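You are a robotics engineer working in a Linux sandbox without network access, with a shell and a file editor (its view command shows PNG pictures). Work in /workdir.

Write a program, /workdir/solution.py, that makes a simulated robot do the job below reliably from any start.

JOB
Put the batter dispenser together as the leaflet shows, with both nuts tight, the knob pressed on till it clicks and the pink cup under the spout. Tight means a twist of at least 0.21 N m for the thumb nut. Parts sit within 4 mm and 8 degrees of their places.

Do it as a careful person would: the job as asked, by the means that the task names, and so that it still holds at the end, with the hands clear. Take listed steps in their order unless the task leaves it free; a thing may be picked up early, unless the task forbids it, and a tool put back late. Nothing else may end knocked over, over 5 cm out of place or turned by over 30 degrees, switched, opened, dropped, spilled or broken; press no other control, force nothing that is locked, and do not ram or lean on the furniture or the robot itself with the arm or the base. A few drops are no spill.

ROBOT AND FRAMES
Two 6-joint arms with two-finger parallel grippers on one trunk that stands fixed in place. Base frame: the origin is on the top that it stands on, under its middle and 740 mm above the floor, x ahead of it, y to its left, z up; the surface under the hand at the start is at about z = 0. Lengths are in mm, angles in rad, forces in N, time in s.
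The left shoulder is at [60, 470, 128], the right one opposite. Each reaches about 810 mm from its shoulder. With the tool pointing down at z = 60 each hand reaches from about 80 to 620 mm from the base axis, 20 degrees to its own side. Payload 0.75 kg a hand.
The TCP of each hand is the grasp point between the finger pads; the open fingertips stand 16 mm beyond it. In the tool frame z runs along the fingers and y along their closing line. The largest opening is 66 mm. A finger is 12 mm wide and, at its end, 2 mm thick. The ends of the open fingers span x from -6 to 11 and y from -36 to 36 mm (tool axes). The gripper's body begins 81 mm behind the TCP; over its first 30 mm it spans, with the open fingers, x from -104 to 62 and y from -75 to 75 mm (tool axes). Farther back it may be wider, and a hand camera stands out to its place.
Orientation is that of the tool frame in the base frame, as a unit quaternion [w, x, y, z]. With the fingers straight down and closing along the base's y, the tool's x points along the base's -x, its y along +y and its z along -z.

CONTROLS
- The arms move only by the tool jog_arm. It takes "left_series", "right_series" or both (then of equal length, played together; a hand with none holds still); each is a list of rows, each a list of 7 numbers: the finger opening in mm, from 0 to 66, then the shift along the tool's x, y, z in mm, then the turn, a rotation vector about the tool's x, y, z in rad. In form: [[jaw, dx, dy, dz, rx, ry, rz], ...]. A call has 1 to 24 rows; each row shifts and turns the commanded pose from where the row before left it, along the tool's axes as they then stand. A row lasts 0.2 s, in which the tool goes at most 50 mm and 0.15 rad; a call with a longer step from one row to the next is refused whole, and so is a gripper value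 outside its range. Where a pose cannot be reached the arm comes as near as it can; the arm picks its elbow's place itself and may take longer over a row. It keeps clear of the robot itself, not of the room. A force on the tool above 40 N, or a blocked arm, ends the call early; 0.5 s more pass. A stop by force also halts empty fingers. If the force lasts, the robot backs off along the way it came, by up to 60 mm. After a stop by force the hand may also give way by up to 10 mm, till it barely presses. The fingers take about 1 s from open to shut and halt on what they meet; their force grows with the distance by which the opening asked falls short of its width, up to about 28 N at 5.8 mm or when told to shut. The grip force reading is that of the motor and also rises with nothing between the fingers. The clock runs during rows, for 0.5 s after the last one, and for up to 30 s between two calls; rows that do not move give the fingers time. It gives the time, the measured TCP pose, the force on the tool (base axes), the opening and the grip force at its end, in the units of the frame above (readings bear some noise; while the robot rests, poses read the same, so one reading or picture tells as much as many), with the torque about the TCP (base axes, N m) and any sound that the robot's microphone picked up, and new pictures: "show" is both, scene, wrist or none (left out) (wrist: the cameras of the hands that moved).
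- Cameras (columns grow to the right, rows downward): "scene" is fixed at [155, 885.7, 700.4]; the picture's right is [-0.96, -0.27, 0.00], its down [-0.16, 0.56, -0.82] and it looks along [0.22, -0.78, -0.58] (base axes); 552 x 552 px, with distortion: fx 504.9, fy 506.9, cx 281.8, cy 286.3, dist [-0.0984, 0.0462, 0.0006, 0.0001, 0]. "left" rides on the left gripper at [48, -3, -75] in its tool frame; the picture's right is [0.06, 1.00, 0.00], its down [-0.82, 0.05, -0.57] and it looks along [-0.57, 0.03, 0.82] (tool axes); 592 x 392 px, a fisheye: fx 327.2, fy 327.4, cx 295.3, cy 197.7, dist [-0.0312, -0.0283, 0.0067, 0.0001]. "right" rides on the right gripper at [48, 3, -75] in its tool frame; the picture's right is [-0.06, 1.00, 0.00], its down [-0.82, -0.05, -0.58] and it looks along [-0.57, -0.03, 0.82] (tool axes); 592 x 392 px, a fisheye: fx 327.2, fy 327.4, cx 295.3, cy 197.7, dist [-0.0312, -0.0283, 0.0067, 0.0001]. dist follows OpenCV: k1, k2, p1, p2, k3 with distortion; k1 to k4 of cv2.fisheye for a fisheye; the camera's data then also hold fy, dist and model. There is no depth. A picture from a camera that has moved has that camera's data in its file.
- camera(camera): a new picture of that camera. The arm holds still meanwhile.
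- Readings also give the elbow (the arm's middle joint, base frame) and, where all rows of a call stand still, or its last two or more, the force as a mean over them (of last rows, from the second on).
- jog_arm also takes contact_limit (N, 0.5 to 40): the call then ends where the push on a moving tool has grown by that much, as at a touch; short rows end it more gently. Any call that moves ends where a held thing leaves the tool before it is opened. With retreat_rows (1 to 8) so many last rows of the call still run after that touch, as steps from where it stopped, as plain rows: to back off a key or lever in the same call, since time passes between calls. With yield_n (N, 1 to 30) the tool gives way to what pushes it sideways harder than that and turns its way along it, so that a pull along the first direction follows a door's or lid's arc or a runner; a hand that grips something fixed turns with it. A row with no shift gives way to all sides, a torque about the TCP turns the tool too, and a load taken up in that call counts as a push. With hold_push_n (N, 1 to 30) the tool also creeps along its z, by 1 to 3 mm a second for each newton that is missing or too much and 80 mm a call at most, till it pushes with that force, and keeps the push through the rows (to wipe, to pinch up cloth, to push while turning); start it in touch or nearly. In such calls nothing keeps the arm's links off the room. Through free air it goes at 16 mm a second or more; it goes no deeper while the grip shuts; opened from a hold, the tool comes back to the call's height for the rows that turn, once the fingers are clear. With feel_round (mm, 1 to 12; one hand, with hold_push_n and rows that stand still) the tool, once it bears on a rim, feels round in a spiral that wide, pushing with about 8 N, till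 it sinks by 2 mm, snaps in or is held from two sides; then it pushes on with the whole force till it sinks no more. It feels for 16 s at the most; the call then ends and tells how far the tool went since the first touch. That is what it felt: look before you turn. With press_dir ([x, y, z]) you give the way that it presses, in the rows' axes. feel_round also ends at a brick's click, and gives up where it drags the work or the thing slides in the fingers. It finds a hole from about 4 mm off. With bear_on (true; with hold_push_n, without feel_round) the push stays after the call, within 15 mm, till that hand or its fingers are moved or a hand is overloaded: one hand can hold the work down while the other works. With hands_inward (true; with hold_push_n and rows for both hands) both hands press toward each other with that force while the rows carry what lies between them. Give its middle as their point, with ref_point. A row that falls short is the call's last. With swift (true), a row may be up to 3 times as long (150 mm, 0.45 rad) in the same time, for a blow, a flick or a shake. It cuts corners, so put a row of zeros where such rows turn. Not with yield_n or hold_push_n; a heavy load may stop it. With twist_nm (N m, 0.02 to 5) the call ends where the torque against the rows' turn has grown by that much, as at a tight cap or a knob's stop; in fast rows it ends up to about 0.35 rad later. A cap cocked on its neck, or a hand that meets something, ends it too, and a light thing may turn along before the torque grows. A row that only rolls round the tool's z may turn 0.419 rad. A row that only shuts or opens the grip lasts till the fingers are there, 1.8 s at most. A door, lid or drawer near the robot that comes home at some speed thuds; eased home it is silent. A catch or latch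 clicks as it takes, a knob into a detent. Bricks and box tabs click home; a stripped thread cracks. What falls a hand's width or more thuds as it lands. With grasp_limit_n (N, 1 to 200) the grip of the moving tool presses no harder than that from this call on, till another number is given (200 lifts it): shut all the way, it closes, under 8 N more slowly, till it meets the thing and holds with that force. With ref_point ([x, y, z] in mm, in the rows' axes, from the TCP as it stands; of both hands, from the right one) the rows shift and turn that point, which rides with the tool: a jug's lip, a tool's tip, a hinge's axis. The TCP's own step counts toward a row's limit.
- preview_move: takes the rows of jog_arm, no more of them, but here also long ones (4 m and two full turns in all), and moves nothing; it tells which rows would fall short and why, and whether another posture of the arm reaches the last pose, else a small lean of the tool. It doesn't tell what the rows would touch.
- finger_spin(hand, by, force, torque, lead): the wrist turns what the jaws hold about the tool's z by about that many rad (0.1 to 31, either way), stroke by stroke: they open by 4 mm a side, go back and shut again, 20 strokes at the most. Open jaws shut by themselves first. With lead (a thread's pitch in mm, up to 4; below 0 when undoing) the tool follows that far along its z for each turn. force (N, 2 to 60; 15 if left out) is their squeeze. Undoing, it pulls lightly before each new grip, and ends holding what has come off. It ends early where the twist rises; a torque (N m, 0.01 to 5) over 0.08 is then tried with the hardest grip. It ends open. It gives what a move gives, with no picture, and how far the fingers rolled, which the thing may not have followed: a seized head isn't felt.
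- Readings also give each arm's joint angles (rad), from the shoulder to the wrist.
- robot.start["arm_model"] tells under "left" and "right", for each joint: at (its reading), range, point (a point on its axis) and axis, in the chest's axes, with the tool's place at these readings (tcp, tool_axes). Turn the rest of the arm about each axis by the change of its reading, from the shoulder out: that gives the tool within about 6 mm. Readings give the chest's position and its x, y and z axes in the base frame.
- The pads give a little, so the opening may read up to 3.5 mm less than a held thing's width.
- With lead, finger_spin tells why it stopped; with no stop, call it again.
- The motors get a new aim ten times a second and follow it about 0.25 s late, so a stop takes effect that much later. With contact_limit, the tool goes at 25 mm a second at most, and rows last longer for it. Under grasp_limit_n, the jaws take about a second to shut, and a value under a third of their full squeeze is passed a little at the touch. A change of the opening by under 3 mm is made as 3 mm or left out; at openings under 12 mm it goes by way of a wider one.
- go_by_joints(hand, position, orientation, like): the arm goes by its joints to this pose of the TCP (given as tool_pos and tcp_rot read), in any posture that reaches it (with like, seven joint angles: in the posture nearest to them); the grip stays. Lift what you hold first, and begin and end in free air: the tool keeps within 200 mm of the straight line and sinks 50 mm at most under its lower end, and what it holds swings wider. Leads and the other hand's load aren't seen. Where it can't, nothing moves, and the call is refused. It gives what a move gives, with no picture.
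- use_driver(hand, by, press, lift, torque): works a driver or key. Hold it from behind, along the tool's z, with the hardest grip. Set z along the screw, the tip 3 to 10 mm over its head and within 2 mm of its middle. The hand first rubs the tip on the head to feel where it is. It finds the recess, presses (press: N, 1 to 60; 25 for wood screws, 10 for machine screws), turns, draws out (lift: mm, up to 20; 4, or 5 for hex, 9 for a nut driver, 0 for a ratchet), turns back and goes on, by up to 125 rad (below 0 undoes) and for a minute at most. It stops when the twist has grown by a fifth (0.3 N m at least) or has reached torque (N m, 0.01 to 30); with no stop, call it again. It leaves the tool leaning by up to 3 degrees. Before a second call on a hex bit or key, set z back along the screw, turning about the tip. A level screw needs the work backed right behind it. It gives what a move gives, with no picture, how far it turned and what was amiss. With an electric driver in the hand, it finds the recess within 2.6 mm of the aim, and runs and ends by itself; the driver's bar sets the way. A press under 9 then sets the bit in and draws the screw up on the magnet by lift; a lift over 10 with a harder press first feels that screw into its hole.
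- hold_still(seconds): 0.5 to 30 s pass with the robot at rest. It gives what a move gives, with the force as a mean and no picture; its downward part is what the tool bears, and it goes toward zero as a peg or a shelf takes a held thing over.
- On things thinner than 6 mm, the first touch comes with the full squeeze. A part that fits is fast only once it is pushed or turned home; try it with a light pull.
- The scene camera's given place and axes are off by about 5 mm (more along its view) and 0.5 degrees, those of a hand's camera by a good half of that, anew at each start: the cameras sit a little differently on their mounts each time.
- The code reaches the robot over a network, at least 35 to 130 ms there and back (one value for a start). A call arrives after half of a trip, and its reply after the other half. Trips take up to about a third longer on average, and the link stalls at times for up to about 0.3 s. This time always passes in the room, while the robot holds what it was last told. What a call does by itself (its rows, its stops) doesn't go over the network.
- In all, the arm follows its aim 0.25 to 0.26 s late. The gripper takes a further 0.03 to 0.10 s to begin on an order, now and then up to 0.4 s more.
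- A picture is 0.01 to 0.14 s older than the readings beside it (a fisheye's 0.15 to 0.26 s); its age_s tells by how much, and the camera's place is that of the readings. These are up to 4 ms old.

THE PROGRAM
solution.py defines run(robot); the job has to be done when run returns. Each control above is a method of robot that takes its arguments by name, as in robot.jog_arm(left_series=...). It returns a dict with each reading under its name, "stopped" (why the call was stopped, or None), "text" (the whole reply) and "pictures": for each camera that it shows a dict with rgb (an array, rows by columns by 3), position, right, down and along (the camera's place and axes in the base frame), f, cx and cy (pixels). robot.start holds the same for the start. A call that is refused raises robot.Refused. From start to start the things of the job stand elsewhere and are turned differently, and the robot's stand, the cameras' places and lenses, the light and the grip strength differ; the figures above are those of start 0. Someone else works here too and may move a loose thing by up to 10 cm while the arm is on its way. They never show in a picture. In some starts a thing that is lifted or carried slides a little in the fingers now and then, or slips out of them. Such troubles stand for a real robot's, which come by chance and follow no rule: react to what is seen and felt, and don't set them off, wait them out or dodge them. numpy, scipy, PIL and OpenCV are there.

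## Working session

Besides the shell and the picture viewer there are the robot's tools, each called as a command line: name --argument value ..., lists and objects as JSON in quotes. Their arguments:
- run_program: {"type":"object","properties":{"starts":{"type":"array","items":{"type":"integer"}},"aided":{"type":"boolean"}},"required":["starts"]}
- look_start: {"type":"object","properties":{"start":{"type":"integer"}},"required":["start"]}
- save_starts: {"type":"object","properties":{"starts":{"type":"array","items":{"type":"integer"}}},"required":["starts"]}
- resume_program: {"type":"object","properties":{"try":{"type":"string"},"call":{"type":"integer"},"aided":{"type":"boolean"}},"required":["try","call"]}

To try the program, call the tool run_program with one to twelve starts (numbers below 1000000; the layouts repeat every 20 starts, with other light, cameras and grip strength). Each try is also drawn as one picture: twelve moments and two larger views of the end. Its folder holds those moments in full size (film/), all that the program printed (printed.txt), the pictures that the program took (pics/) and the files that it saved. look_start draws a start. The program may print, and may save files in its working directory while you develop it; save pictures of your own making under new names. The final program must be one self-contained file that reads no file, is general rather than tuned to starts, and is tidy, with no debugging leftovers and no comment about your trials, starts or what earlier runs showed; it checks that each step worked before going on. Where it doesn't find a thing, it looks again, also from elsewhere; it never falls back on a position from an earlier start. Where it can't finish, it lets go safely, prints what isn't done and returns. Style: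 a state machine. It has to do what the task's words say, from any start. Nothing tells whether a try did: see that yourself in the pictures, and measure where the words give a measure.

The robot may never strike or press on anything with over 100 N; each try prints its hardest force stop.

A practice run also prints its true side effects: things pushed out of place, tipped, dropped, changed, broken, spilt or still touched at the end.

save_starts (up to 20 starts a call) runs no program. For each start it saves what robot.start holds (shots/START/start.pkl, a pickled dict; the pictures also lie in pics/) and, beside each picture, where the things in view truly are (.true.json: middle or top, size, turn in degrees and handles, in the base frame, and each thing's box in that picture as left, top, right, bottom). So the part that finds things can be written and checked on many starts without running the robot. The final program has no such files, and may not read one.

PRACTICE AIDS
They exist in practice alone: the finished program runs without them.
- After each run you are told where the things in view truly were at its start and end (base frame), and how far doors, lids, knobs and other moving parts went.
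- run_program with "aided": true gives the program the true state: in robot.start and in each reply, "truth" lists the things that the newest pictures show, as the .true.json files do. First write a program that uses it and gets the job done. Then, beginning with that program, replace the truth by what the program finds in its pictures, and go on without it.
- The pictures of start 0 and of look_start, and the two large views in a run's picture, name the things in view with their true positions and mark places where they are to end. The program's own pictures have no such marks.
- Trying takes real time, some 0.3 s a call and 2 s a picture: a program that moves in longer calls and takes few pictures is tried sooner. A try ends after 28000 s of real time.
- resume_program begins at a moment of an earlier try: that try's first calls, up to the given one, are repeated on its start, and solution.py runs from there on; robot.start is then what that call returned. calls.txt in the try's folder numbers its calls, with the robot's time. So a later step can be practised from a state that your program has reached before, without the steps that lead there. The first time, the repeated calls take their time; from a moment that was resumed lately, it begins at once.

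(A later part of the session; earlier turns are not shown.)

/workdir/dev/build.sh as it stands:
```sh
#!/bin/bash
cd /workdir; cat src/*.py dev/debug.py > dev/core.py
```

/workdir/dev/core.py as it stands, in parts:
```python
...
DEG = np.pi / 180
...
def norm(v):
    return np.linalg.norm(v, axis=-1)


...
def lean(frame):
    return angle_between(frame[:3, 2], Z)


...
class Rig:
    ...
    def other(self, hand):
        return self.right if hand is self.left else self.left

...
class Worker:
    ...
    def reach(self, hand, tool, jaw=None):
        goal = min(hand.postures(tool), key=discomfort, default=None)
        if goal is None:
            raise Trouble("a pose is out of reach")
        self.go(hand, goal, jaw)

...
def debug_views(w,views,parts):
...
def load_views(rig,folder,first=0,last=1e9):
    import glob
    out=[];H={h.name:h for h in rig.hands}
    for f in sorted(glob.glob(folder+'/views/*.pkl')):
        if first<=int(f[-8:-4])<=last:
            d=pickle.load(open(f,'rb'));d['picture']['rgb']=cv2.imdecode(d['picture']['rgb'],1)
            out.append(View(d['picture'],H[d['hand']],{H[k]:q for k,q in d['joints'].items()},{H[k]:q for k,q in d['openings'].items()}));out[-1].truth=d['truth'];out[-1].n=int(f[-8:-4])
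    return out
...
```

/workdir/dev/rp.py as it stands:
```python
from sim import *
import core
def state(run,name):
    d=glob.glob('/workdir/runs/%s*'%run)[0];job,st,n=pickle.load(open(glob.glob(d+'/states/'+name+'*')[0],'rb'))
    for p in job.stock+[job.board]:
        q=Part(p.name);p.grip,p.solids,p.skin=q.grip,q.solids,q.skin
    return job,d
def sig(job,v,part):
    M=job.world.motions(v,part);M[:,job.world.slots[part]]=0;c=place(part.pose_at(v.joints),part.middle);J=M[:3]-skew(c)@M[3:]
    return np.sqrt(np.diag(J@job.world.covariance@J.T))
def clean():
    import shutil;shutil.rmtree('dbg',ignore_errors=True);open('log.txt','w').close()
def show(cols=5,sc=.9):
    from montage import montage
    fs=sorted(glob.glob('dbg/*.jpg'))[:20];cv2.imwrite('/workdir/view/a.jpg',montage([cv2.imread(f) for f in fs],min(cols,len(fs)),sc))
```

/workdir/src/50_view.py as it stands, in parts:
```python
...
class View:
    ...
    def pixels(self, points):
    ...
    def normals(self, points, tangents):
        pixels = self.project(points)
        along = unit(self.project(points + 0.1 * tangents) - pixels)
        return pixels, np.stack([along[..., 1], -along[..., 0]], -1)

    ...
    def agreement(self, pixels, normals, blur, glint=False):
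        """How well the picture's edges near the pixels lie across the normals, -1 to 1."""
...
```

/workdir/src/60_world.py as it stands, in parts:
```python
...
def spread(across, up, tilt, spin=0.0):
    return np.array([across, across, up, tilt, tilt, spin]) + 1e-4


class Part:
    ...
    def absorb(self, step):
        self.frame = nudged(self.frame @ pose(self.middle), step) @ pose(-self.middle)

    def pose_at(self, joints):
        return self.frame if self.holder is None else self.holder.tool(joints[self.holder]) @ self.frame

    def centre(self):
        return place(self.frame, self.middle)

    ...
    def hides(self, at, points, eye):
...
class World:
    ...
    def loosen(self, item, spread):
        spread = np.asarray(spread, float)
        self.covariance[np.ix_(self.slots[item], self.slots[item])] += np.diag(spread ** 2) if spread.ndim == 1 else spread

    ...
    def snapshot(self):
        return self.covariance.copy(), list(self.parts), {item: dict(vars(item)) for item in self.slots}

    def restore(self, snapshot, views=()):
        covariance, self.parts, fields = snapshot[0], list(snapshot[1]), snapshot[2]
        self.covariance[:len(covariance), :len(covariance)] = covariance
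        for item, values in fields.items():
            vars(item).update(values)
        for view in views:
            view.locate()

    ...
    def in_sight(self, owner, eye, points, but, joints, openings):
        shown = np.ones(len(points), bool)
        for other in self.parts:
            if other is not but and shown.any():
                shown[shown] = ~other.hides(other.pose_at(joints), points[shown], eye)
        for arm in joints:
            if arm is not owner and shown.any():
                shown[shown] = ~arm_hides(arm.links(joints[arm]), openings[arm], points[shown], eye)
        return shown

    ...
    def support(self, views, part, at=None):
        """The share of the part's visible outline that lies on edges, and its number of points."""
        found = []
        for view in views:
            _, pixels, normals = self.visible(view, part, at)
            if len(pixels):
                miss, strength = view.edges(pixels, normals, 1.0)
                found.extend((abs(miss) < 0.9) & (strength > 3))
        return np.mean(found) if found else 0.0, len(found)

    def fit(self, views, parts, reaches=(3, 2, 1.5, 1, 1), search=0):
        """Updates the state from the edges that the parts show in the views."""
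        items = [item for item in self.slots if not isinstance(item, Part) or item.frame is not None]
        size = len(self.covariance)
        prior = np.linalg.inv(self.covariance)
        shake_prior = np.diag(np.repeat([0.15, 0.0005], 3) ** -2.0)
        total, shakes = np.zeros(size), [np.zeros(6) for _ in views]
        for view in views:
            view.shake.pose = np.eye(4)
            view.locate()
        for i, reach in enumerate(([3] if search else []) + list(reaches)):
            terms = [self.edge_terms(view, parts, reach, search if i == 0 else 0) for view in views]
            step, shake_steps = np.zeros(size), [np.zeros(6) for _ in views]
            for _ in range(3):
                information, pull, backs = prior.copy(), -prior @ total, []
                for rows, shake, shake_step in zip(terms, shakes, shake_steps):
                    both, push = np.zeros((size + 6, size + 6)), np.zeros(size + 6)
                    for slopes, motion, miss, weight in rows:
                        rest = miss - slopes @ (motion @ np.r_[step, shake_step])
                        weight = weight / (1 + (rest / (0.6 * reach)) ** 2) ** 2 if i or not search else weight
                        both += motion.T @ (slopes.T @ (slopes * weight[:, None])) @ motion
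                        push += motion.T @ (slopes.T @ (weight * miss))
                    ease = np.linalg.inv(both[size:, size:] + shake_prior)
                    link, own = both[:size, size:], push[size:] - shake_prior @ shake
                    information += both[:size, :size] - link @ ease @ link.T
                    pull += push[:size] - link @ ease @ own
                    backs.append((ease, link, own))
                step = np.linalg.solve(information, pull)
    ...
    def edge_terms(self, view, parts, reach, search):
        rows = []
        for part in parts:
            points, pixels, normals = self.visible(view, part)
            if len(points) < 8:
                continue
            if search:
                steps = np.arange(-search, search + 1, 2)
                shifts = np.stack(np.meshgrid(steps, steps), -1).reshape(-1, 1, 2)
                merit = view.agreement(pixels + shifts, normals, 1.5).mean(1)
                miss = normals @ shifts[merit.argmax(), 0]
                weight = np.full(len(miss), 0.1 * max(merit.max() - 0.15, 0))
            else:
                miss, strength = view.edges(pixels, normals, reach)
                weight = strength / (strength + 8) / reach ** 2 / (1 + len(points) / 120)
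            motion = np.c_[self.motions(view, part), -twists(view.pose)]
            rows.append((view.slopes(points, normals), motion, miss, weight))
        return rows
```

View /workdir/view/a.jpg

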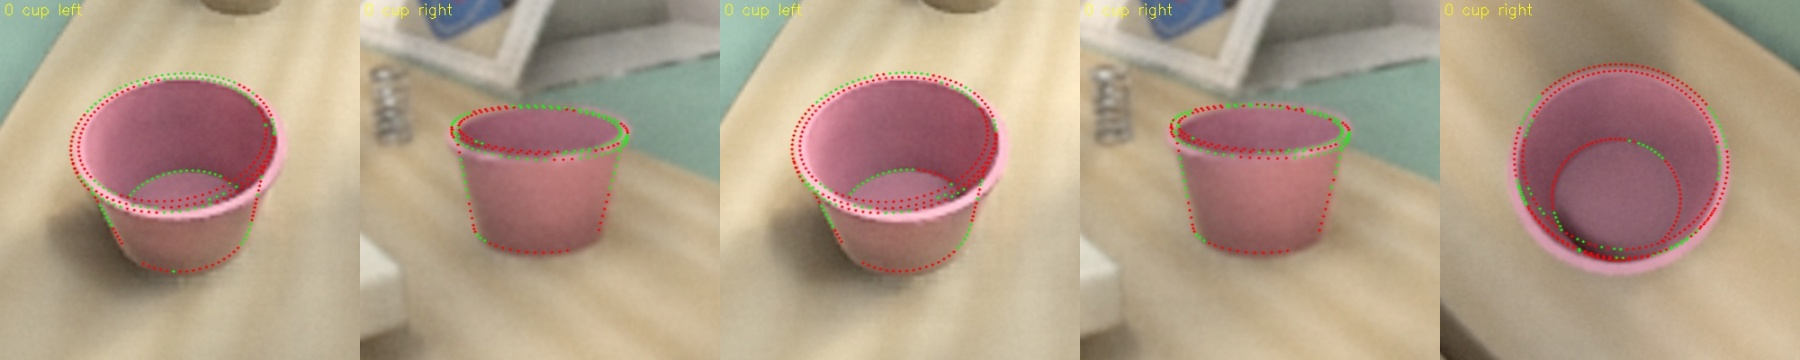

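```bash
cd /workdir; python3 - <<'E'
p='src/60_world.py';s=open(p).read()
a=s.index("    def fit(self");b=s.index("        items = [item")
s=s[:a]+'''    def fit(self, views, parts, reaches=(2.5, 1.5, 1, 1), searches=()):
        """Updates the state from the parts' outlines: first searched for so many pixels, then led to the edges within reach."""
'''+s[b:]
s=s.replace('''        for i, reach in enumerate(([3] if search else []) + list(reaches)):
            terms = [self.edge_terms(view, parts, reach, search if i == 0 else 0) for view in views]''','''        for reach, search in [(search / 2, search) for search in searches] + [(reach, 0) for reach in reaches]:
            terms = [self.edge_terms(view, parts, reach, search) for view in views]''')
s=s.replace('''weight = weight / (1 + (rest / (0.6 * reach)) ** 2) ** 2 if i or not search else weight''','''weight = weight / (1 + (rest / (0.6 * reach)) ** 2) ** (1 if search else 2)''')
a=s.index("            if search:\n");b=s.index("            else:\n                miss, strength")
s=s[:a]+'''            if search:
                miss, weight = view.match(pixels, normals, search, part.name == "spring")
'''+s[b:]
s=s.replace('''                shown[shown] = ~other.hides(other.pose_at(joints), points[shown], eye)''','''                shown[shown] = ~other.hides(other.pose_at(joints), points[shown] + 3 * Z * (other.name == "board"), eye)''')
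open(p,'w').write(s)
p='src/50_view.py';s=open(p).read()
s=s.rstrip()+'''

    def match(self, pixels, normals, search, glint):
        """Slides an outline over the picture, whole if the search is wide, else side by side: distances and weights."""
        steps = np.linspace(-search, search, 25 if search > 8 else 17)
        shifts = np.stack(np.meshgrid(steps, steps), -1).reshape(-1, 2)
        merits = self.agreement(pixels + shifts[:, None], normals, 1.5 if search > 8 else 0.5, glint)
        out = pixels - pixels.mean(0)
        sides = (np.arctan2(out[:, 1], out[:, 0]) * 3 / np.pi + 3).astype(int) * (search <= 8 and len(pixels) > 90)
        miss, weight = np.zeros((2, len(pixels)))
        for side in np.unique(sides):
            merit = merits[:, sides == side].mean(1) * (1 - 0.1 * (norm(shifts) / search) ** 2)
            miss[sides == side] = normals[sides == side] @ shifts[merit.argmax()]
            weight[sides == side] = 0.1 * max(merit.max() - 0.15, 0)
        return miss, weight


'''
open(p,'w').write(s)
E
dev/build.sh; cd dev; python3 - <<'E'
from rp import *
clean()
job,d=state('012','0028_next');cup=job.named['cup'];W=job.world
V=load_views(job.rig,d,29,32)+load_views(job.rig,d,61,99);S=W.snapshot();rng=np.random.default_rng(0)
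for name,vs in(('two',V[:2]),('top',V[4:])):
  for se,re in(((),(2.5,1.5,1,1)),((24,),(4,3,2,1.5,1,1)),((24,8,4),(2,1.5,1,1)),((16,8,6,4),(1.5,1,1))):
    out=[];t=time.time()
    for k in range(10):
        W.restore(S,vs);rng=np.random.default_rng(k);cup.absorb(rng.normal(0,[2,2,1,.06,.06,0]));W.loosen(cup,spread(3,2,.1))
        W.fit(vs,[cup],re,se);out.append(W.support(vs,cup)[0]*100)
    print(name,se,np.array(out).round(),'%.2f'%((time.time()-t)/10),cup.centre(),round(lean(cup.frame)/DEG,1))
  debug_views(job,vs,[cup])
show(5,1.2)
E
```

```text
two () [54. 38. 34. 27. 47. 42. 33. 61. 37. 49.] 0.05 [408.9 -89.3  25.2] 4.5
two (24,) [65. 60. 51. 65. 64. 62. 64. 65. 60. 64.] 0.09 [409.3 -89.8  25.5] 1.5
two (24, 8, 4) [65. 62. 62. 66. 65. 64. 64. 62. 60. 64.] 0.10 [409.3 -89.8  25.5] 1.5
two (16, 8, 6, 4) [66. 61. 57. 66. 65. 64. 65. 60. 61. 65.] 0.10 [409.4 -89.8  25.5] 1.4
top () [54. 40. 33. 22. 59. 41. 27. 58. 22. 50.] 0.03 [408.  -88.   23.7] 7.3
top (24,) [53. 56. 30. 55. 74. 55. 53. 58. 55. 46.] 0.06 [409.  -89.6  25.6] 3.2
top (24, 8, 4) [59. 45. 38. 52. 73. 40. 43. 58. 55. 41.] 0.06 [408.6 -89.5  25.9] 5.9
top (16, 8, 6, 4) [60. 42. 36. 54. 73. 40. 45. 56. 57. 40.] 0.06 [408.6 -89.6  25.9] 5.8
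```

View /workdir/view/a.jpg

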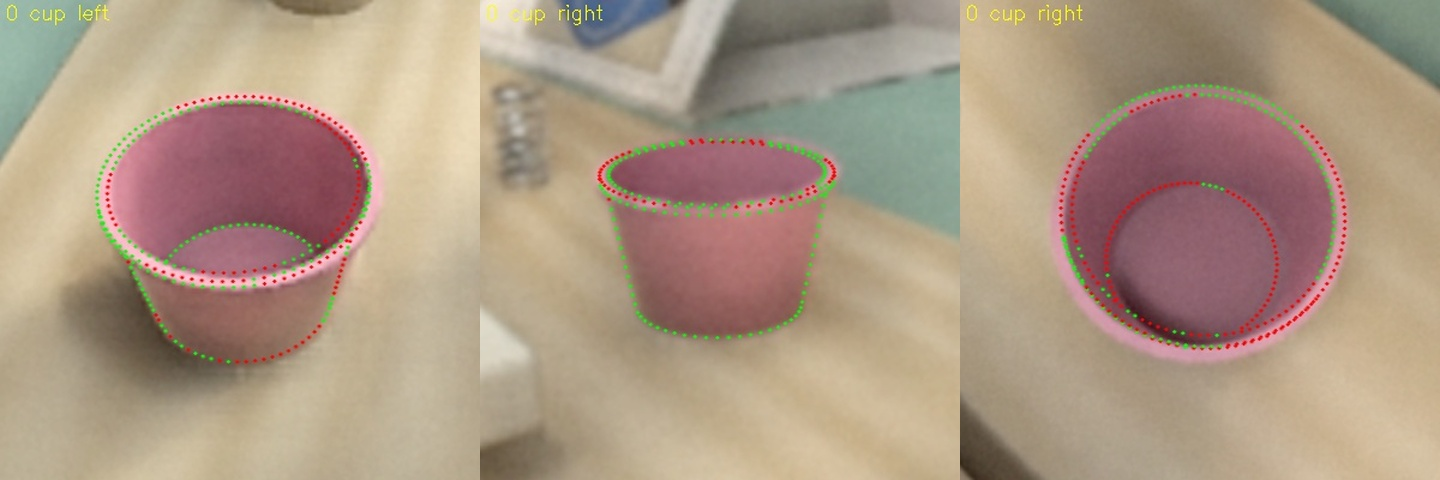

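```bash
cd /workdir; ls -la src dev; wc -l src/*.py; cat dev/build.sh
```

```text
dev:
total 340
drwxr-xr-x 4 agent agent   4096 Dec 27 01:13 .
drwxr-xr-x 9 agent agent   4096 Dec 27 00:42 ..
drwxr-xr-x 2 agent agent   4096 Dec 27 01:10 __pycache__
-rwxr-xr-x 1 agent agent     65 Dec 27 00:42 build.sh
-rw-r--r-- 1 agent agent    517 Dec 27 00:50 col.py
-rw-r--r-- 1 agent agent  99140 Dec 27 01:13 core.py
-rw-r--r-- 1 agent agent   1817 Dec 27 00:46 cover.py
drwxr-xr-x 2 agent agent   4096 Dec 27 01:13 dbg
-rw-r--r-- 1 agent agent    401 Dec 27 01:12 dbg.py
-rw-r--r-- 1 agent agent   4334 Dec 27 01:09 debug.py
-rw-r--r-- 1 agent agent   1888 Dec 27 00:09 dimfit.py
-rw-r--r-- 1 agent agent    565 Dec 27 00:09 dims.py
-rw-r--r-- 1 agent agent   4363 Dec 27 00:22 dims2.py
-rw-r--r-- 1 agent agent   1634 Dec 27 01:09 fnd.py
-rw-r--r-- 1 agent agent   1520 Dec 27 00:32 ident.py
-rw-r--r-- 1 agent agent   1845 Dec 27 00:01 kin.py
-rw-r--r-- 1 agent agent   3416 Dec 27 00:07 lib0.py
-rw-r--r-- 1 agent agent      0 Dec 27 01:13 log.txt
-rw-r--r-- 1 agent agent    772 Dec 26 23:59 montage.py
-rw-r--r-- 1 agent agent   1217 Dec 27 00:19 off.py
-rw-r--r-- 1 agent agent 120395 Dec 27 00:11 poses004.pk
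-rw-r--r-- 1 agent agent    781 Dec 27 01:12 rp.py
-rw-r--r-- 1 agent agent   3296 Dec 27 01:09 sim.py
-rw-r--r-- 1 agent agent    593 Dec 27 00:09 t1.py
-rw-r--r-- 1 agent agent    931 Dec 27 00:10 t2.py
-rw-r--r-- 1 agent agent   3182 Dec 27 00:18 t3.py
-rw-r--r-- 1 agent agent   1525 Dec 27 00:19 t4.py
-rw-r--r-- 1 agent agent   1871 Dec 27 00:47 test_cup_yoke.py
-rw-r--r-- 1 agent agent  10447 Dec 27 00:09 vis.py

src:
total 136
drwxr-xr-x 2 agent agent  4096 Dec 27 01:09 .
drwxr-xr-x 9 agent agent  4096 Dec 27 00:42 ..
-rw-r--r-- 1 agent agent  2853 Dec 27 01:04 10_geometry.py
-rw-r--r-- 1 agent agent  9200 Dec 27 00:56 20_shapes.py
-rw-r--r-- 1 agent agent  5957 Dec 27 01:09 30_parts.py
-rw-r--r-- 1 agent agent  4745 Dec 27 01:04 40_arm.py
-rw-r--r-- 1 agent agent  9120 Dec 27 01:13 50_view.py
-rw-r--r-- 1 agent agent  9285 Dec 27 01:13 60_world.py
-rw-r--r-- 1 agent agent  8421 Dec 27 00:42 70_hand.py
-rw-r--r-- 1 agent agent  6450 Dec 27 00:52 75_space.py
-rw-r--r-- 1 agent agent  9138 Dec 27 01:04 78_finder.py
-rw-r--r-- 1 agent agent  9412 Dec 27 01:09 80_plans.py
-rw-r--r-- 1 agent agent  4744 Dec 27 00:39 82_stand.py
-rw-r--r-- 1 agent agent 10184 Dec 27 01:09 86_skills.py
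-rw-r--r-- 1 agent agent  5297 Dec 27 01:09 90_job.py
  114 src/10_geometry.py
  183 src/20_shapes.py
  128 src/30_parts.py
   88 src/40_arm.py
  167 src/50_view.py
  189 src/60_world.py
  175 src/70_hand.py
  119 src/75_space.py
  147 src/78_finder.py
  180 src/80_plans.py
   81 src/82_stand.py
  188 src/86_skills.py
  108 src/90_job.py
 1867 total
#!/bin/bash
cd /workdir; cat src/*.py dev/debug.py > dev/core.py
```

```bash
cd /workdir; cat src/0*.py src/10_geometry.py src/20_shapes.py src/30_parts.py
```

```text
"""Puts the batter dispenser together: cup, yoke, nuts, funnel, rod, spring, lid, knob.

All parts are found and followed by fitting their outlines to the pictures. The same
fit calibrates both arms, so poses below are true poses: 4 x 4 matrices, in mm.
"""
import collections
import functools
import itertools

import cv2
import numpy as np
from scipy.sparse.csgraph import shortest_path
from scipy.spatial import ConvexHull, cKDTree
from scipy.spatial.transform import Rotation

X, Y, Z = np.eye(3)
DEG = np.pi / 180


# ------------------------------------------------------------------------- geometry

def norm(v):
    return np.linalg.norm(v, axis=-1)


def unit(v):
    v = np.asarray(v, float)
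    return v / (norm(v)[..., None] + 1e-12)


def skew(v):
    return np.array([[0, -v[2], v[1]], [v[2], 0, -v[0]], [-v[1], v[0], 0]])


def turn(vector):
    angle = norm(vector)
    k = skew(unit(vector))
    return np.eye(3) + np.sin(angle) * k + (1 - np.cos(angle)) * k @ k


def turn_of(rotation):
    return Rotation.from_matrix(rotation).as_rotvec()


def angle_between(a, b):
    return np.arctan2(norm(np.cross(a, b)), np.dot(a, b))


def lean(frame):
    return angle_between(frame[:3, 2], Z)


def swing(a, b):
    """The shortest rotation that takes direction a to direction b."""
    axis = np.cross(a, b)
    if norm(axis) < 1e-9:
        axis = np.cross(a, [0.3, 0.8, 0.52])
    return turn(unit(axis) * angle_between(a, b))


def pose(position=(0, 0, 0), rotation=np.eye(3)):
    out = np.eye(4)
    out[:3, :3], out[:3, 3] = rotation, position
    return out


def inverse(p):
    return pose(-p[:3, 3] @ p[:3, :3], p[:3, :3].T)


def place(p, points):
    """Points of the frame p, in its parent frame."""
    return np.asarray(points, float) @ p[:3, :3].T + p[:3, 3]


def local(p, points):
    """Points of the parent frame, in the frame p."""
    return (np.asarray(points, float) - p[:3, 3]) @ p[:3, :3]


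def shifted(p, by):
    return pose(p[:3, 3] + by, p[:3, :3])


def turned(p, rotation, about):
    return pose(about + rotation @ (p[:3, 3] - about), rotation @ p[:3, :3])


def nudged(p, step):
    """The pose after a shift and a turn, both given in its own axes."""
    return p @ pose(step[:3], turn(step[3:]))


def twists(p):
    """Maps a small nudge of the pose p to a motion about the origin of its parent frame."""
    out = np.zeros((6, 6))
    out[:3, :3] = out[3:, 3:] = p[:3, :3]
    out[:3, 3:] = skew(p[:3, 3]) @ p[:3, :3]
    return out


def blend(a, b, share):
    return nudged(a, share * np.r_[local(a, b[:3, 3]), turn_of(a[:3, :3].T @ b[:3, :3])])


def facing(yaw, pitch=0.0):
    """Tool axes: fingers down, then raised by pitch toward the heading yaw."""
    return turn(Z * yaw) @ turn(-Y * pitch) @ np.diag([-1.0, 1.0, -1.0])


def wrap(angle):
    return (angle + np.pi) % (2 * np.pi) - np.pi


# --------------------------------------------------------------------------- shapes
# A solid gives its outline as seen from an eye (points and tangents), tells which
# points it hides from that eye, and gives points on its skin for collision checks.

def arc(centre, radius, step, start=0.0, end=2 * np.pi):
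    count = max(int(radius * (end - start) / step), int(1 + 1.5 * (end - start)))
    angle = start + (np.arange(count) + 0.5) * (end - start) / count
    out = np.c_[np.cos(angle), np.sin(angle), 0 * angle]
    return np.array(centre) + radius * out, np.c_[-out[:, 1], out[:, 0], 0 * angle], out


def line(a, b, step):
    a, b = np.array(a, float), np.array(b, float)
    count = int(norm(b - a) / step + 0.7)
    share = (np.arange(count) + 0.5) / max(count, 1)
    return a + share[:, None] * (b - a), np.tile(unit(b - a), (count, 1))


def joined(pieces):
    pieces = [(np.zeros((0, 3)), np.zeros((0, 3)))] + [piece[:2] for piece in pieces]
    return tuple(np.vstack(column) for column in zip(*pieces))


class Lathe:
    """Solid of revolution; the profile (radius, height) has the material on its left."""

    def __init__(self, profile, at=(0, 0, 0), soft=(), opaque=True):
        self.profile, self.at = np.array(profile, float), np.array(at, float)
        self.soft, self.opaque = soft, opaque
        along = unit(np.diff(self.profile, axis=0))
        self.normals = np.c_[along[:, 1], -along[:, 0]]

    def outline(self, eye, step):
        eye, pieces = eye - self.at, []
        for i, (radius, height) in enumerate(self.profile[:-1]):
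            before, after = self.normals[i - 1], self.normals[i]
            if radius > 0:
                points, tangents, out = arc((0, 0, height), radius, step)
                sight = unit(eye - points)
                a, b = [(sight * out).sum(1) * n[0] + sight[:, 2] * n[1] for n in (before, after)]
                convex = before[0] * after[1] > before[1] * after[0]
                crease = (np.minimum(a, b) > 0.05) & (before @ after < 0.8) & (i not in self.soft)
                keep = crease | (convex & (np.minimum(a, b) <= 0.05) & (np.maximum(a, b) > 0))
                pieces.append((points[keep], tangents[keep]))
            if after[0] > 0.05:
                cosine = (radius - after[1] / after[0] * (eye[2] - height)) / (norm(eye[:2]) + 1e-9)
                for side in (-1, 1) if abs(cosine) < 1 else ():
                    angle = np.arctan2(eye[1], eye[0]) + side * np.arccos(cosine)
                    ends = [(r * np.cos(angle), r * np.sin(angle), h) for r, h in self.profile[i:i + 2]]
                    pieces.append(line(*ends, step))
        points, tangents = joined(pieces)
        return points + self.at, tangents

    def hides(self, points, eye):
        hit = np.zeros(len(points), bool)
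        if not self.opaque:
            return hit
        way, far, points = unit(eye - points), norm(eye - points)[:, None], points - self.at
        first, span = self.profile[:-1] - 0.08 * self.normals, np.diff(self.profile, axis=0)
        nr, nz = self.normals.T
        k, m = (first * self.normals).sum(1) - nz * points[:, 2:], -nz * way[:, 2:]
        a = nr ** 2 * (way[:, :2] ** 2).sum(1)[:, None] - m * m + 1e-12
        b = nr ** 2 * (points[:, :2] * way[:, :2]).sum(1)[:, None] - k * m
        c = nr ** 2 * (points[:, :2] ** 2).sum(1)[:, None] - k * k
        for sign in (-1, 1):
            t = (-b + sign * np.sqrt(np.maximum(b * b - a * c, 0))) / a
            r = np.hypot(points[:, :1] + t * way[:, :1], points[:, 1:2] + t * way[:, 1:2]) - first[:, 0]
            h = points[:, 2:] + t * way[:, 2:] - first[:, 1]
            share = (r * span[:, 0] + h * span[:, 1]) / (span ** 2).sum(1)
            hit |= ((t > 0.4) & (t < far) & (share >= 0) & (share <= 1) & (abs(r * nr + h * nz) < 0.05)).any(1)
        return hit

    def skin(self, step):
        rings = [a + (b - a) * share for a, b in zip(self.profile, self.profile[1:])
                 for share in np.arange(0, 1, 1 / np.ceil(norm(b - a) / step))]
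        return np.vstack([arc((0, 0, height), radius, step)[0] for radius, height in rings]) + self.at


class Slab:
    """Box with rounded edges."""

    def __init__(self, half, at, radius=0.1):
        self.half, self.at, self.radius = np.array(half, float), np.array(at, float), radius

    def outline(self, eye, step):
        pieces, core = [], self.half - self.radius
        for i, signs in itertools.product(range(3), ([0, 1, 1], [0, -1, 1], [0, 1, -1], [0, -1, -1])):
            axis, signs = np.eye(3)[i], np.roll(signs, i)
            middle = self.at + core * signs
            sight = (eye - middle) * (1 - axis)
            for side in (-1, 1):
                out = unit(unit(sight) * self.radius / norm(sight) + side * np.cross(axis, unit(sight)))
                if (out * signs >= 0).all():
                    edge = middle + self.radius * out
                    pieces.append(line(edge - axis * core[i], edge + axis * core[i], 1.5 * step))
        return joined(pieces)

    def hides(self, points, eye):
        way, half = eye - points + 1e-9, self.half - 0.35 * self.radius - 0.1
        a, b = (self.at - half - points) / way, (self.at + half - points) / way
        return np.maximum(np.minimum(a, b).max(1), 0) < np.minimum(np.maximum(a, b).min(1), 1)

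    def skin(self, step):
        axes = [np.linspace(-h, h, int(2 * h / step) + 2) for h in self.half]
        grid = np.stack(np.meshgrid(*axes), -1).reshape(-1, 3)
        return grid[(abs(grid) > self.half - 1e-6).any(1)] + self.at


class Lozenge:
    """Flat plate stretched round a big circle and two small ones, each with a hole."""

    def __init__(self, big, small, span, hole, eyelet, thickness):
        self.big, self.small, self.span, self.hole, self.eyelet = big, small, span, hole, eyelet
        self.thickness, self.flank = thickness, np.arccos((big - small) / span)

    def rims(self, step):
        a, pieces = self.flank, []
        out = np.array([np.cos(a), np.sin(a), 0])
        for side in (-1, 1):
            for mirror in ([side, 1, 1], [side, -1, 1]):
                points, tangents = line(self.big * out * mirror, (self.small * out + self.span * X) * mirror, step)
                pieces.append((points, tangents, np.tile(out * mirror, (len(points), 1))))
            half = np.pi * (side < 0)
            pieces.append(arc((side * self.span, 0, 0), self.small, step, half - a, half + a))
            pieces.append(arc((0, 0, 0), self.big, step, half + a, half + np.pi - a))
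        for x, radius in ((0, self.hole), (self.span, self.eyelet), (-self.span, self.eyelet)):
            points, tangents, out = arc((x, 0, 0), radius, step)
            pieces.append((points, tangents, -out))
        return [np.vstack(column) for column in zip(*pieces)]

    def outline(self, eye, step):
        points, tangents, out = self.rims(step)
        wall = ((eye - points) * out).sum(1) > 0
        faces = ((self.thickness, wall | (eye[2] > self.thickness)), (0, wall | (eye[2] < 0)))
        return joined([(points[keep] + height * Z, tangents[keep]) for height, keep in faces])

    def covers(self, x, y):
        x, y = abs(x), abs(y)
        share = np.clip((x - y / np.tan(self.flank)) / self.span, 0, 1)
        within = np.hypot(x - share * self.span, y) < self.big + (self.small - self.big) * share - 0.2
        return within & (np.hypot(x, y) > self.hole + 0.2) & (np.hypot(x - self.span, y) > self.eyelet + 0.2)

    def hides(self, points, eye):
        way = eye - points + 1e-9
        t = (np.linspace(0.05, self.thickness - 0.05, 3) - points[:, 2:]) / way[:, 2:]
        return (self.covers(points[:, :1] + t * way[:, :1], points[:, 1:2] + t * way[:, 1:2]) & (t > 0) & (t < 1)).any(1)

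    def skin(self, step):
        grid = Slab((self.span + self.small, self.big, 0.1), (0, 0, 0)).skin(2 * step)
        flat = np.vstack([self.rims(step)[0], grid[self.covers(grid[:, 0], grid[:, 1]) & (grid[:, 2] > 0)]])
        return np.vstack([flat, flat + self.thickness * Z])


class Hull:
    """Convex solid round some corners; it hides and obstructs, but its outline is not looked for."""

    def __init__(self, corners):
        hull = ConvexHull(np.array(corners, float))
        self.corners = hull.points[hull.vertices]
        self.planes = np.unique(hull.equations.round(4), axis=0)
        self.middle = (self.corners.min(0) + self.corners.max(0)) / 2
        self.reach = norm(self.corners - self.middle).max()

    @classmethod
    def box(cls, xs, ys, zs):
        return cls(list(itertools.product(xs, ys, zs)))

    def outline(self, eye, step):
        return joined([])

    def gap(self, points):
        return (points @ self.planes[:, :3].T + self.planes[:, 3]).max(-1)

    def hides(self, points, eye, margin=0.0):
        a = points @ self.planes[:, :3].T + self.planes[:, 3] - margin
        b = self.planes[:, :3] @ eye + self.planes[:, 3] - margin
        t = a / (a - b + 1e-9)
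        return np.where(a > b, t, 0).max(1).clip(0) < np.where(a > b, 1, t).min(1).clip(None, 1)

    def skin(self, step):
        return np.vstack([self.corners] + [line(a, b, step)[0] for a, b in itertools.combinations(self.corners, 2)])


# ---------------------------------------------------------------------------- parts
# A part's frame has its origin in the middle of its foot and z along its axis.

BOARD_HALF, BOARD_TOP = np.array([160.0, 400.0]), 12.0
PLATE_HALF, PLATE_TOP, POST_SPAN, POST_TOP, STUD_TOP = np.array([115.0, 65.0]), 25.0, 95.0, 160.0, 181.0
YOKE_THICKNESS, FLANGE, FUNNEL_TOP, COLLAR_TOP, ROD_TOP, LID_SKIRT = 8.0, 95.0, 135.0, 102.0, 186.0, 7.4

LEAFLET_LEAN = 28.7 * DEG

COLOURS = dict(leaflet="pale", stand="pale", yoke="blue", lid="blue", funnel="steel", rod="red", knob="red", cup="pink",
               nut="black", spring="glint")

# The pads take a part at a point that lies depth beyond the TCP, with their tips above low, or by up to
# rise higher. They lean from the part's axis by one of the pitches (degrees) and squeeze with force.
Grip = collections.namedtuple("Grip", "point width depth low rise pitches force")
GRIPS = {
    "stand": Grip((POST_SPAN, 0, 148), 16, 0, 100, 0, (25, 35, 45, 55, 65, 75), 200),
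    "cup": Grip((0, 0, 26), 48, 3, 11, 4, (0, 15, 30, 45, 55), 8),
    "yoke": Grip((0, 52.8, 4), 14.4, 10, -2, 5, (0, 15, 30, 40), 200),
    "nut": Grip((0, 0, 11.5), 31, 8, 3.5, 5, (0,), 200),
    "funnel": Grip((0, 44.7, 125), 2, 4, 105, 0, (0, 15, 30, 45, 55), 200),
    "rod": Grip((0, 0, 168), 8, 2, 140, 13, (15, 30, 45, 60, 75, 90), 200),
    "spring": Grip((0, 0, 18), 14.6, 7, 7, 8, (20, 30, 40, 50, 70, 90), 200),
    "lid": Grip((0, 0, 22), 26, 8, 14.5, 0, (15, 25, 35, 45), 200),
    "knob": Grip((0, 0, 17), 30, 6, 7, 8, (0, 15, 25, 35, 45, 55), 200),
}


def tube(bore, radius, height, at):
    return Lathe([(bore, 0), (radius, 0), (radius, height), (bore, height), (bore, 0)], at)


def board_solids():
    return [Slab(np.r_[BOARD_HALF, BOARD_TOP / 2], BOARD_TOP / 2 * Z, 1), tube(6.7, 16.6, 26.6, (100, -185, BOARD_TOP)),
            tube(9.3, 20, 27.8, (60, -300, BOARD_TOP)), tube(0, 3.7, 8, (-20, -185, BOARD_TOP))]


def leaflet_solids():
    prop = Hull([(x, y, z) for x, z in ((2, 2), (2, 294), (165, 90)) for y in (-208, 208)])
    return [Slab((0.5, 210, 148), (0.5, 0, 148)), prop]


def stand_solids():
    post = [(0, PLATE_TOP), (7.9, PLATE_TOP), (7.9, POST_TOP), (3.85, POST_TOP), (3.85, 179.5), (3, STUD_TOP), (0, STUD_TOP)]
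    return [Slab((115, 65, 7.5), 17.5 * Z, 2), tube(21.6, 24.7, 7.5, PLATE_TOP * Z),
            Lathe(post, POST_SPAN * X, soft=(4,)), Lathe(post, -POST_SPAN * X, soft=(4,))]


def cup_solids():
    return [Lathe([(0, 0), (18, 0), (23.4, 28.5), (24.5, 28.5), (24.5, 30), (22.6, 30), (17.5, 1.3), (0, 1.3)], soft=(2, 3))]


def yoke_solids():
    return [Lozenge(60, 16, POST_SPAN, 45.6, 4.45, YOKE_THICKNESS)]


def nut_solids():
    return [Lathe([(4.1, 0), (8, 0), (8, 5.9), (15.5, 5.9), (15.5, 17), (4.1, 17), (4.1, 0)])]


def funnel_solids():
    return [Lathe([(6, 0), (8.3, 0), (8.3, 30.7), (45, 79), (45, FLANGE), (51, FLANGE), (51, 97.2), (45, 97.2), (45, 134),
                   (46.1, 134), (46.1, FUNNEL_TOP), (44.1, FUNNEL_TOP), (44.1, 79), (6, 30.7), (6, 0)], soft=(2, 3, 8, 9, 12, 13))]


def rod_solids():
    return [Lathe([(0, 0), (3.9, 0), (3.9, 28.9), (8.55, 34.3), (8.55, 44.7), (3.9, 48.7), (3.9, 98.9), (8.85, 98.9),
                   (8.85, COLLAR_TOP), (3.9, COLLAR_TOP), (3.9, 183.8), (2.7, ROD_TOP), (0, ROD_TOP)], soft=(3, 4))]


def spring_solids():
    return [Lathe([(0, 0), (7.3, 0), (7.3, 28), (0, 28)], opaque=False)]


def lid_solids():
    return [Lathe([(5.1, 0), (42, 0), (42, LID_SKIRT), (46.8, LID_SKIRT), (46.8, 11.5), (13, 11.5), (13, 30), (5.1, 30), (5.1, 0)])]


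def knob_solids():
    return [Lathe([(0, 0), (9, 0), (9, 11.8), (15, 11.8), (15, 21.9), (12, 25), (0, 25)])]


SOLIDS = dict(board=board_solids, leaflet=leaflet_solids, stand=stand_solids, cup=cup_solids, yoke=yoke_solids, nut=nut_solids,
              funnel=funnel_solids, rod=rod_solids, spring=spring_solids, lid=lid_solids, knob=knob_solids)


# -------------------------------------------------------------- the robot's own shape

FINGERTIP, WIDEST, LINK_RADII = 16.0, 66.0, (50.0, 42.0)
HAND_BODY = [Hull.box((-27, 27), (-77, 77), (-112, -76)), Hull.box((25, 63), (-16, 16), (-100, -68)),
             Hull.box((-116, -25), (-28, 28), (-162, -95)), Hull.box((-37, 37), (-36, 36), (-235, -112))]
FINGER = [(-3, 0, FINGERTIP), (8, 0, FINGERTIP), (-3, 2.5, FINGERTIP), (8, 2.5, FINGERTIP),
          (-28, 4, -43), (24, 4, -43), (-28, 26, -43), (24, 26, -43), (-28, 4, -80), (28, 4, -80), (-28, 27, -80), (28, 27, -80)]


@functools.lru_cache(None)
def finger_hulls(opening):
    return [Hull([(x, side * (opening / 2 + y), z) for x, y, z in FINGER]) for side in (-1, 1)]


def segment_gap(points, a, b):
    share = np.clip((points - a) @ (b - a) / ((b - a) @ (b - a)), 0, 1)
    return norm(points - a - share[:, None] * (b - a))


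def arm_hides(frames, opening, points, eye):
    """Which of the points an arm with these link frames hides from the eye."""
    hidden = np.zeros(len(points), bool)
    for hull in finger_hulls(round(opening)) + HAND_BODY:
        hidden |= hull.hides(local(frames[6], points), local(frames[6], eye), 1.5)
    way, far = unit(points - eye), norm(points - eye)
    for a, b, radius in zip(frames[1:3], frames[2:4], LINK_RADII):
        knots = line(a[:3, 3], b[:3, 3], 30)[0] - eye
        along = way @ knots.T
        hidden |= ((norm(knots) ** 2 - along ** 2 < radius ** 2) & (along > 0) & (along < far[:, None])).any(1)
    return hidden


def arm_skin(frames, opening):
    """Points on an arm with these link frames."""
    points = [place(frames[6], hull.skin(12)) for hull in finger_hulls(round(opening)) + HAND_BODY]
    for a, b, radius in zip(frames[1:3], frames[2:4], LINK_RADII):
        way = b[:3, 3] - a[:3, 3]
        sleeve = Lathe([(0, -radius), (radius, -20), (radius, norm(way) + 20), (0, norm(way) + radius)])
        points.append(place(pose(a[:3, 3], swing(Z, way)), sleeve.skin(25)))
    return np.vstack(points)

cat: 'src/0*.py': No such file or directory
```

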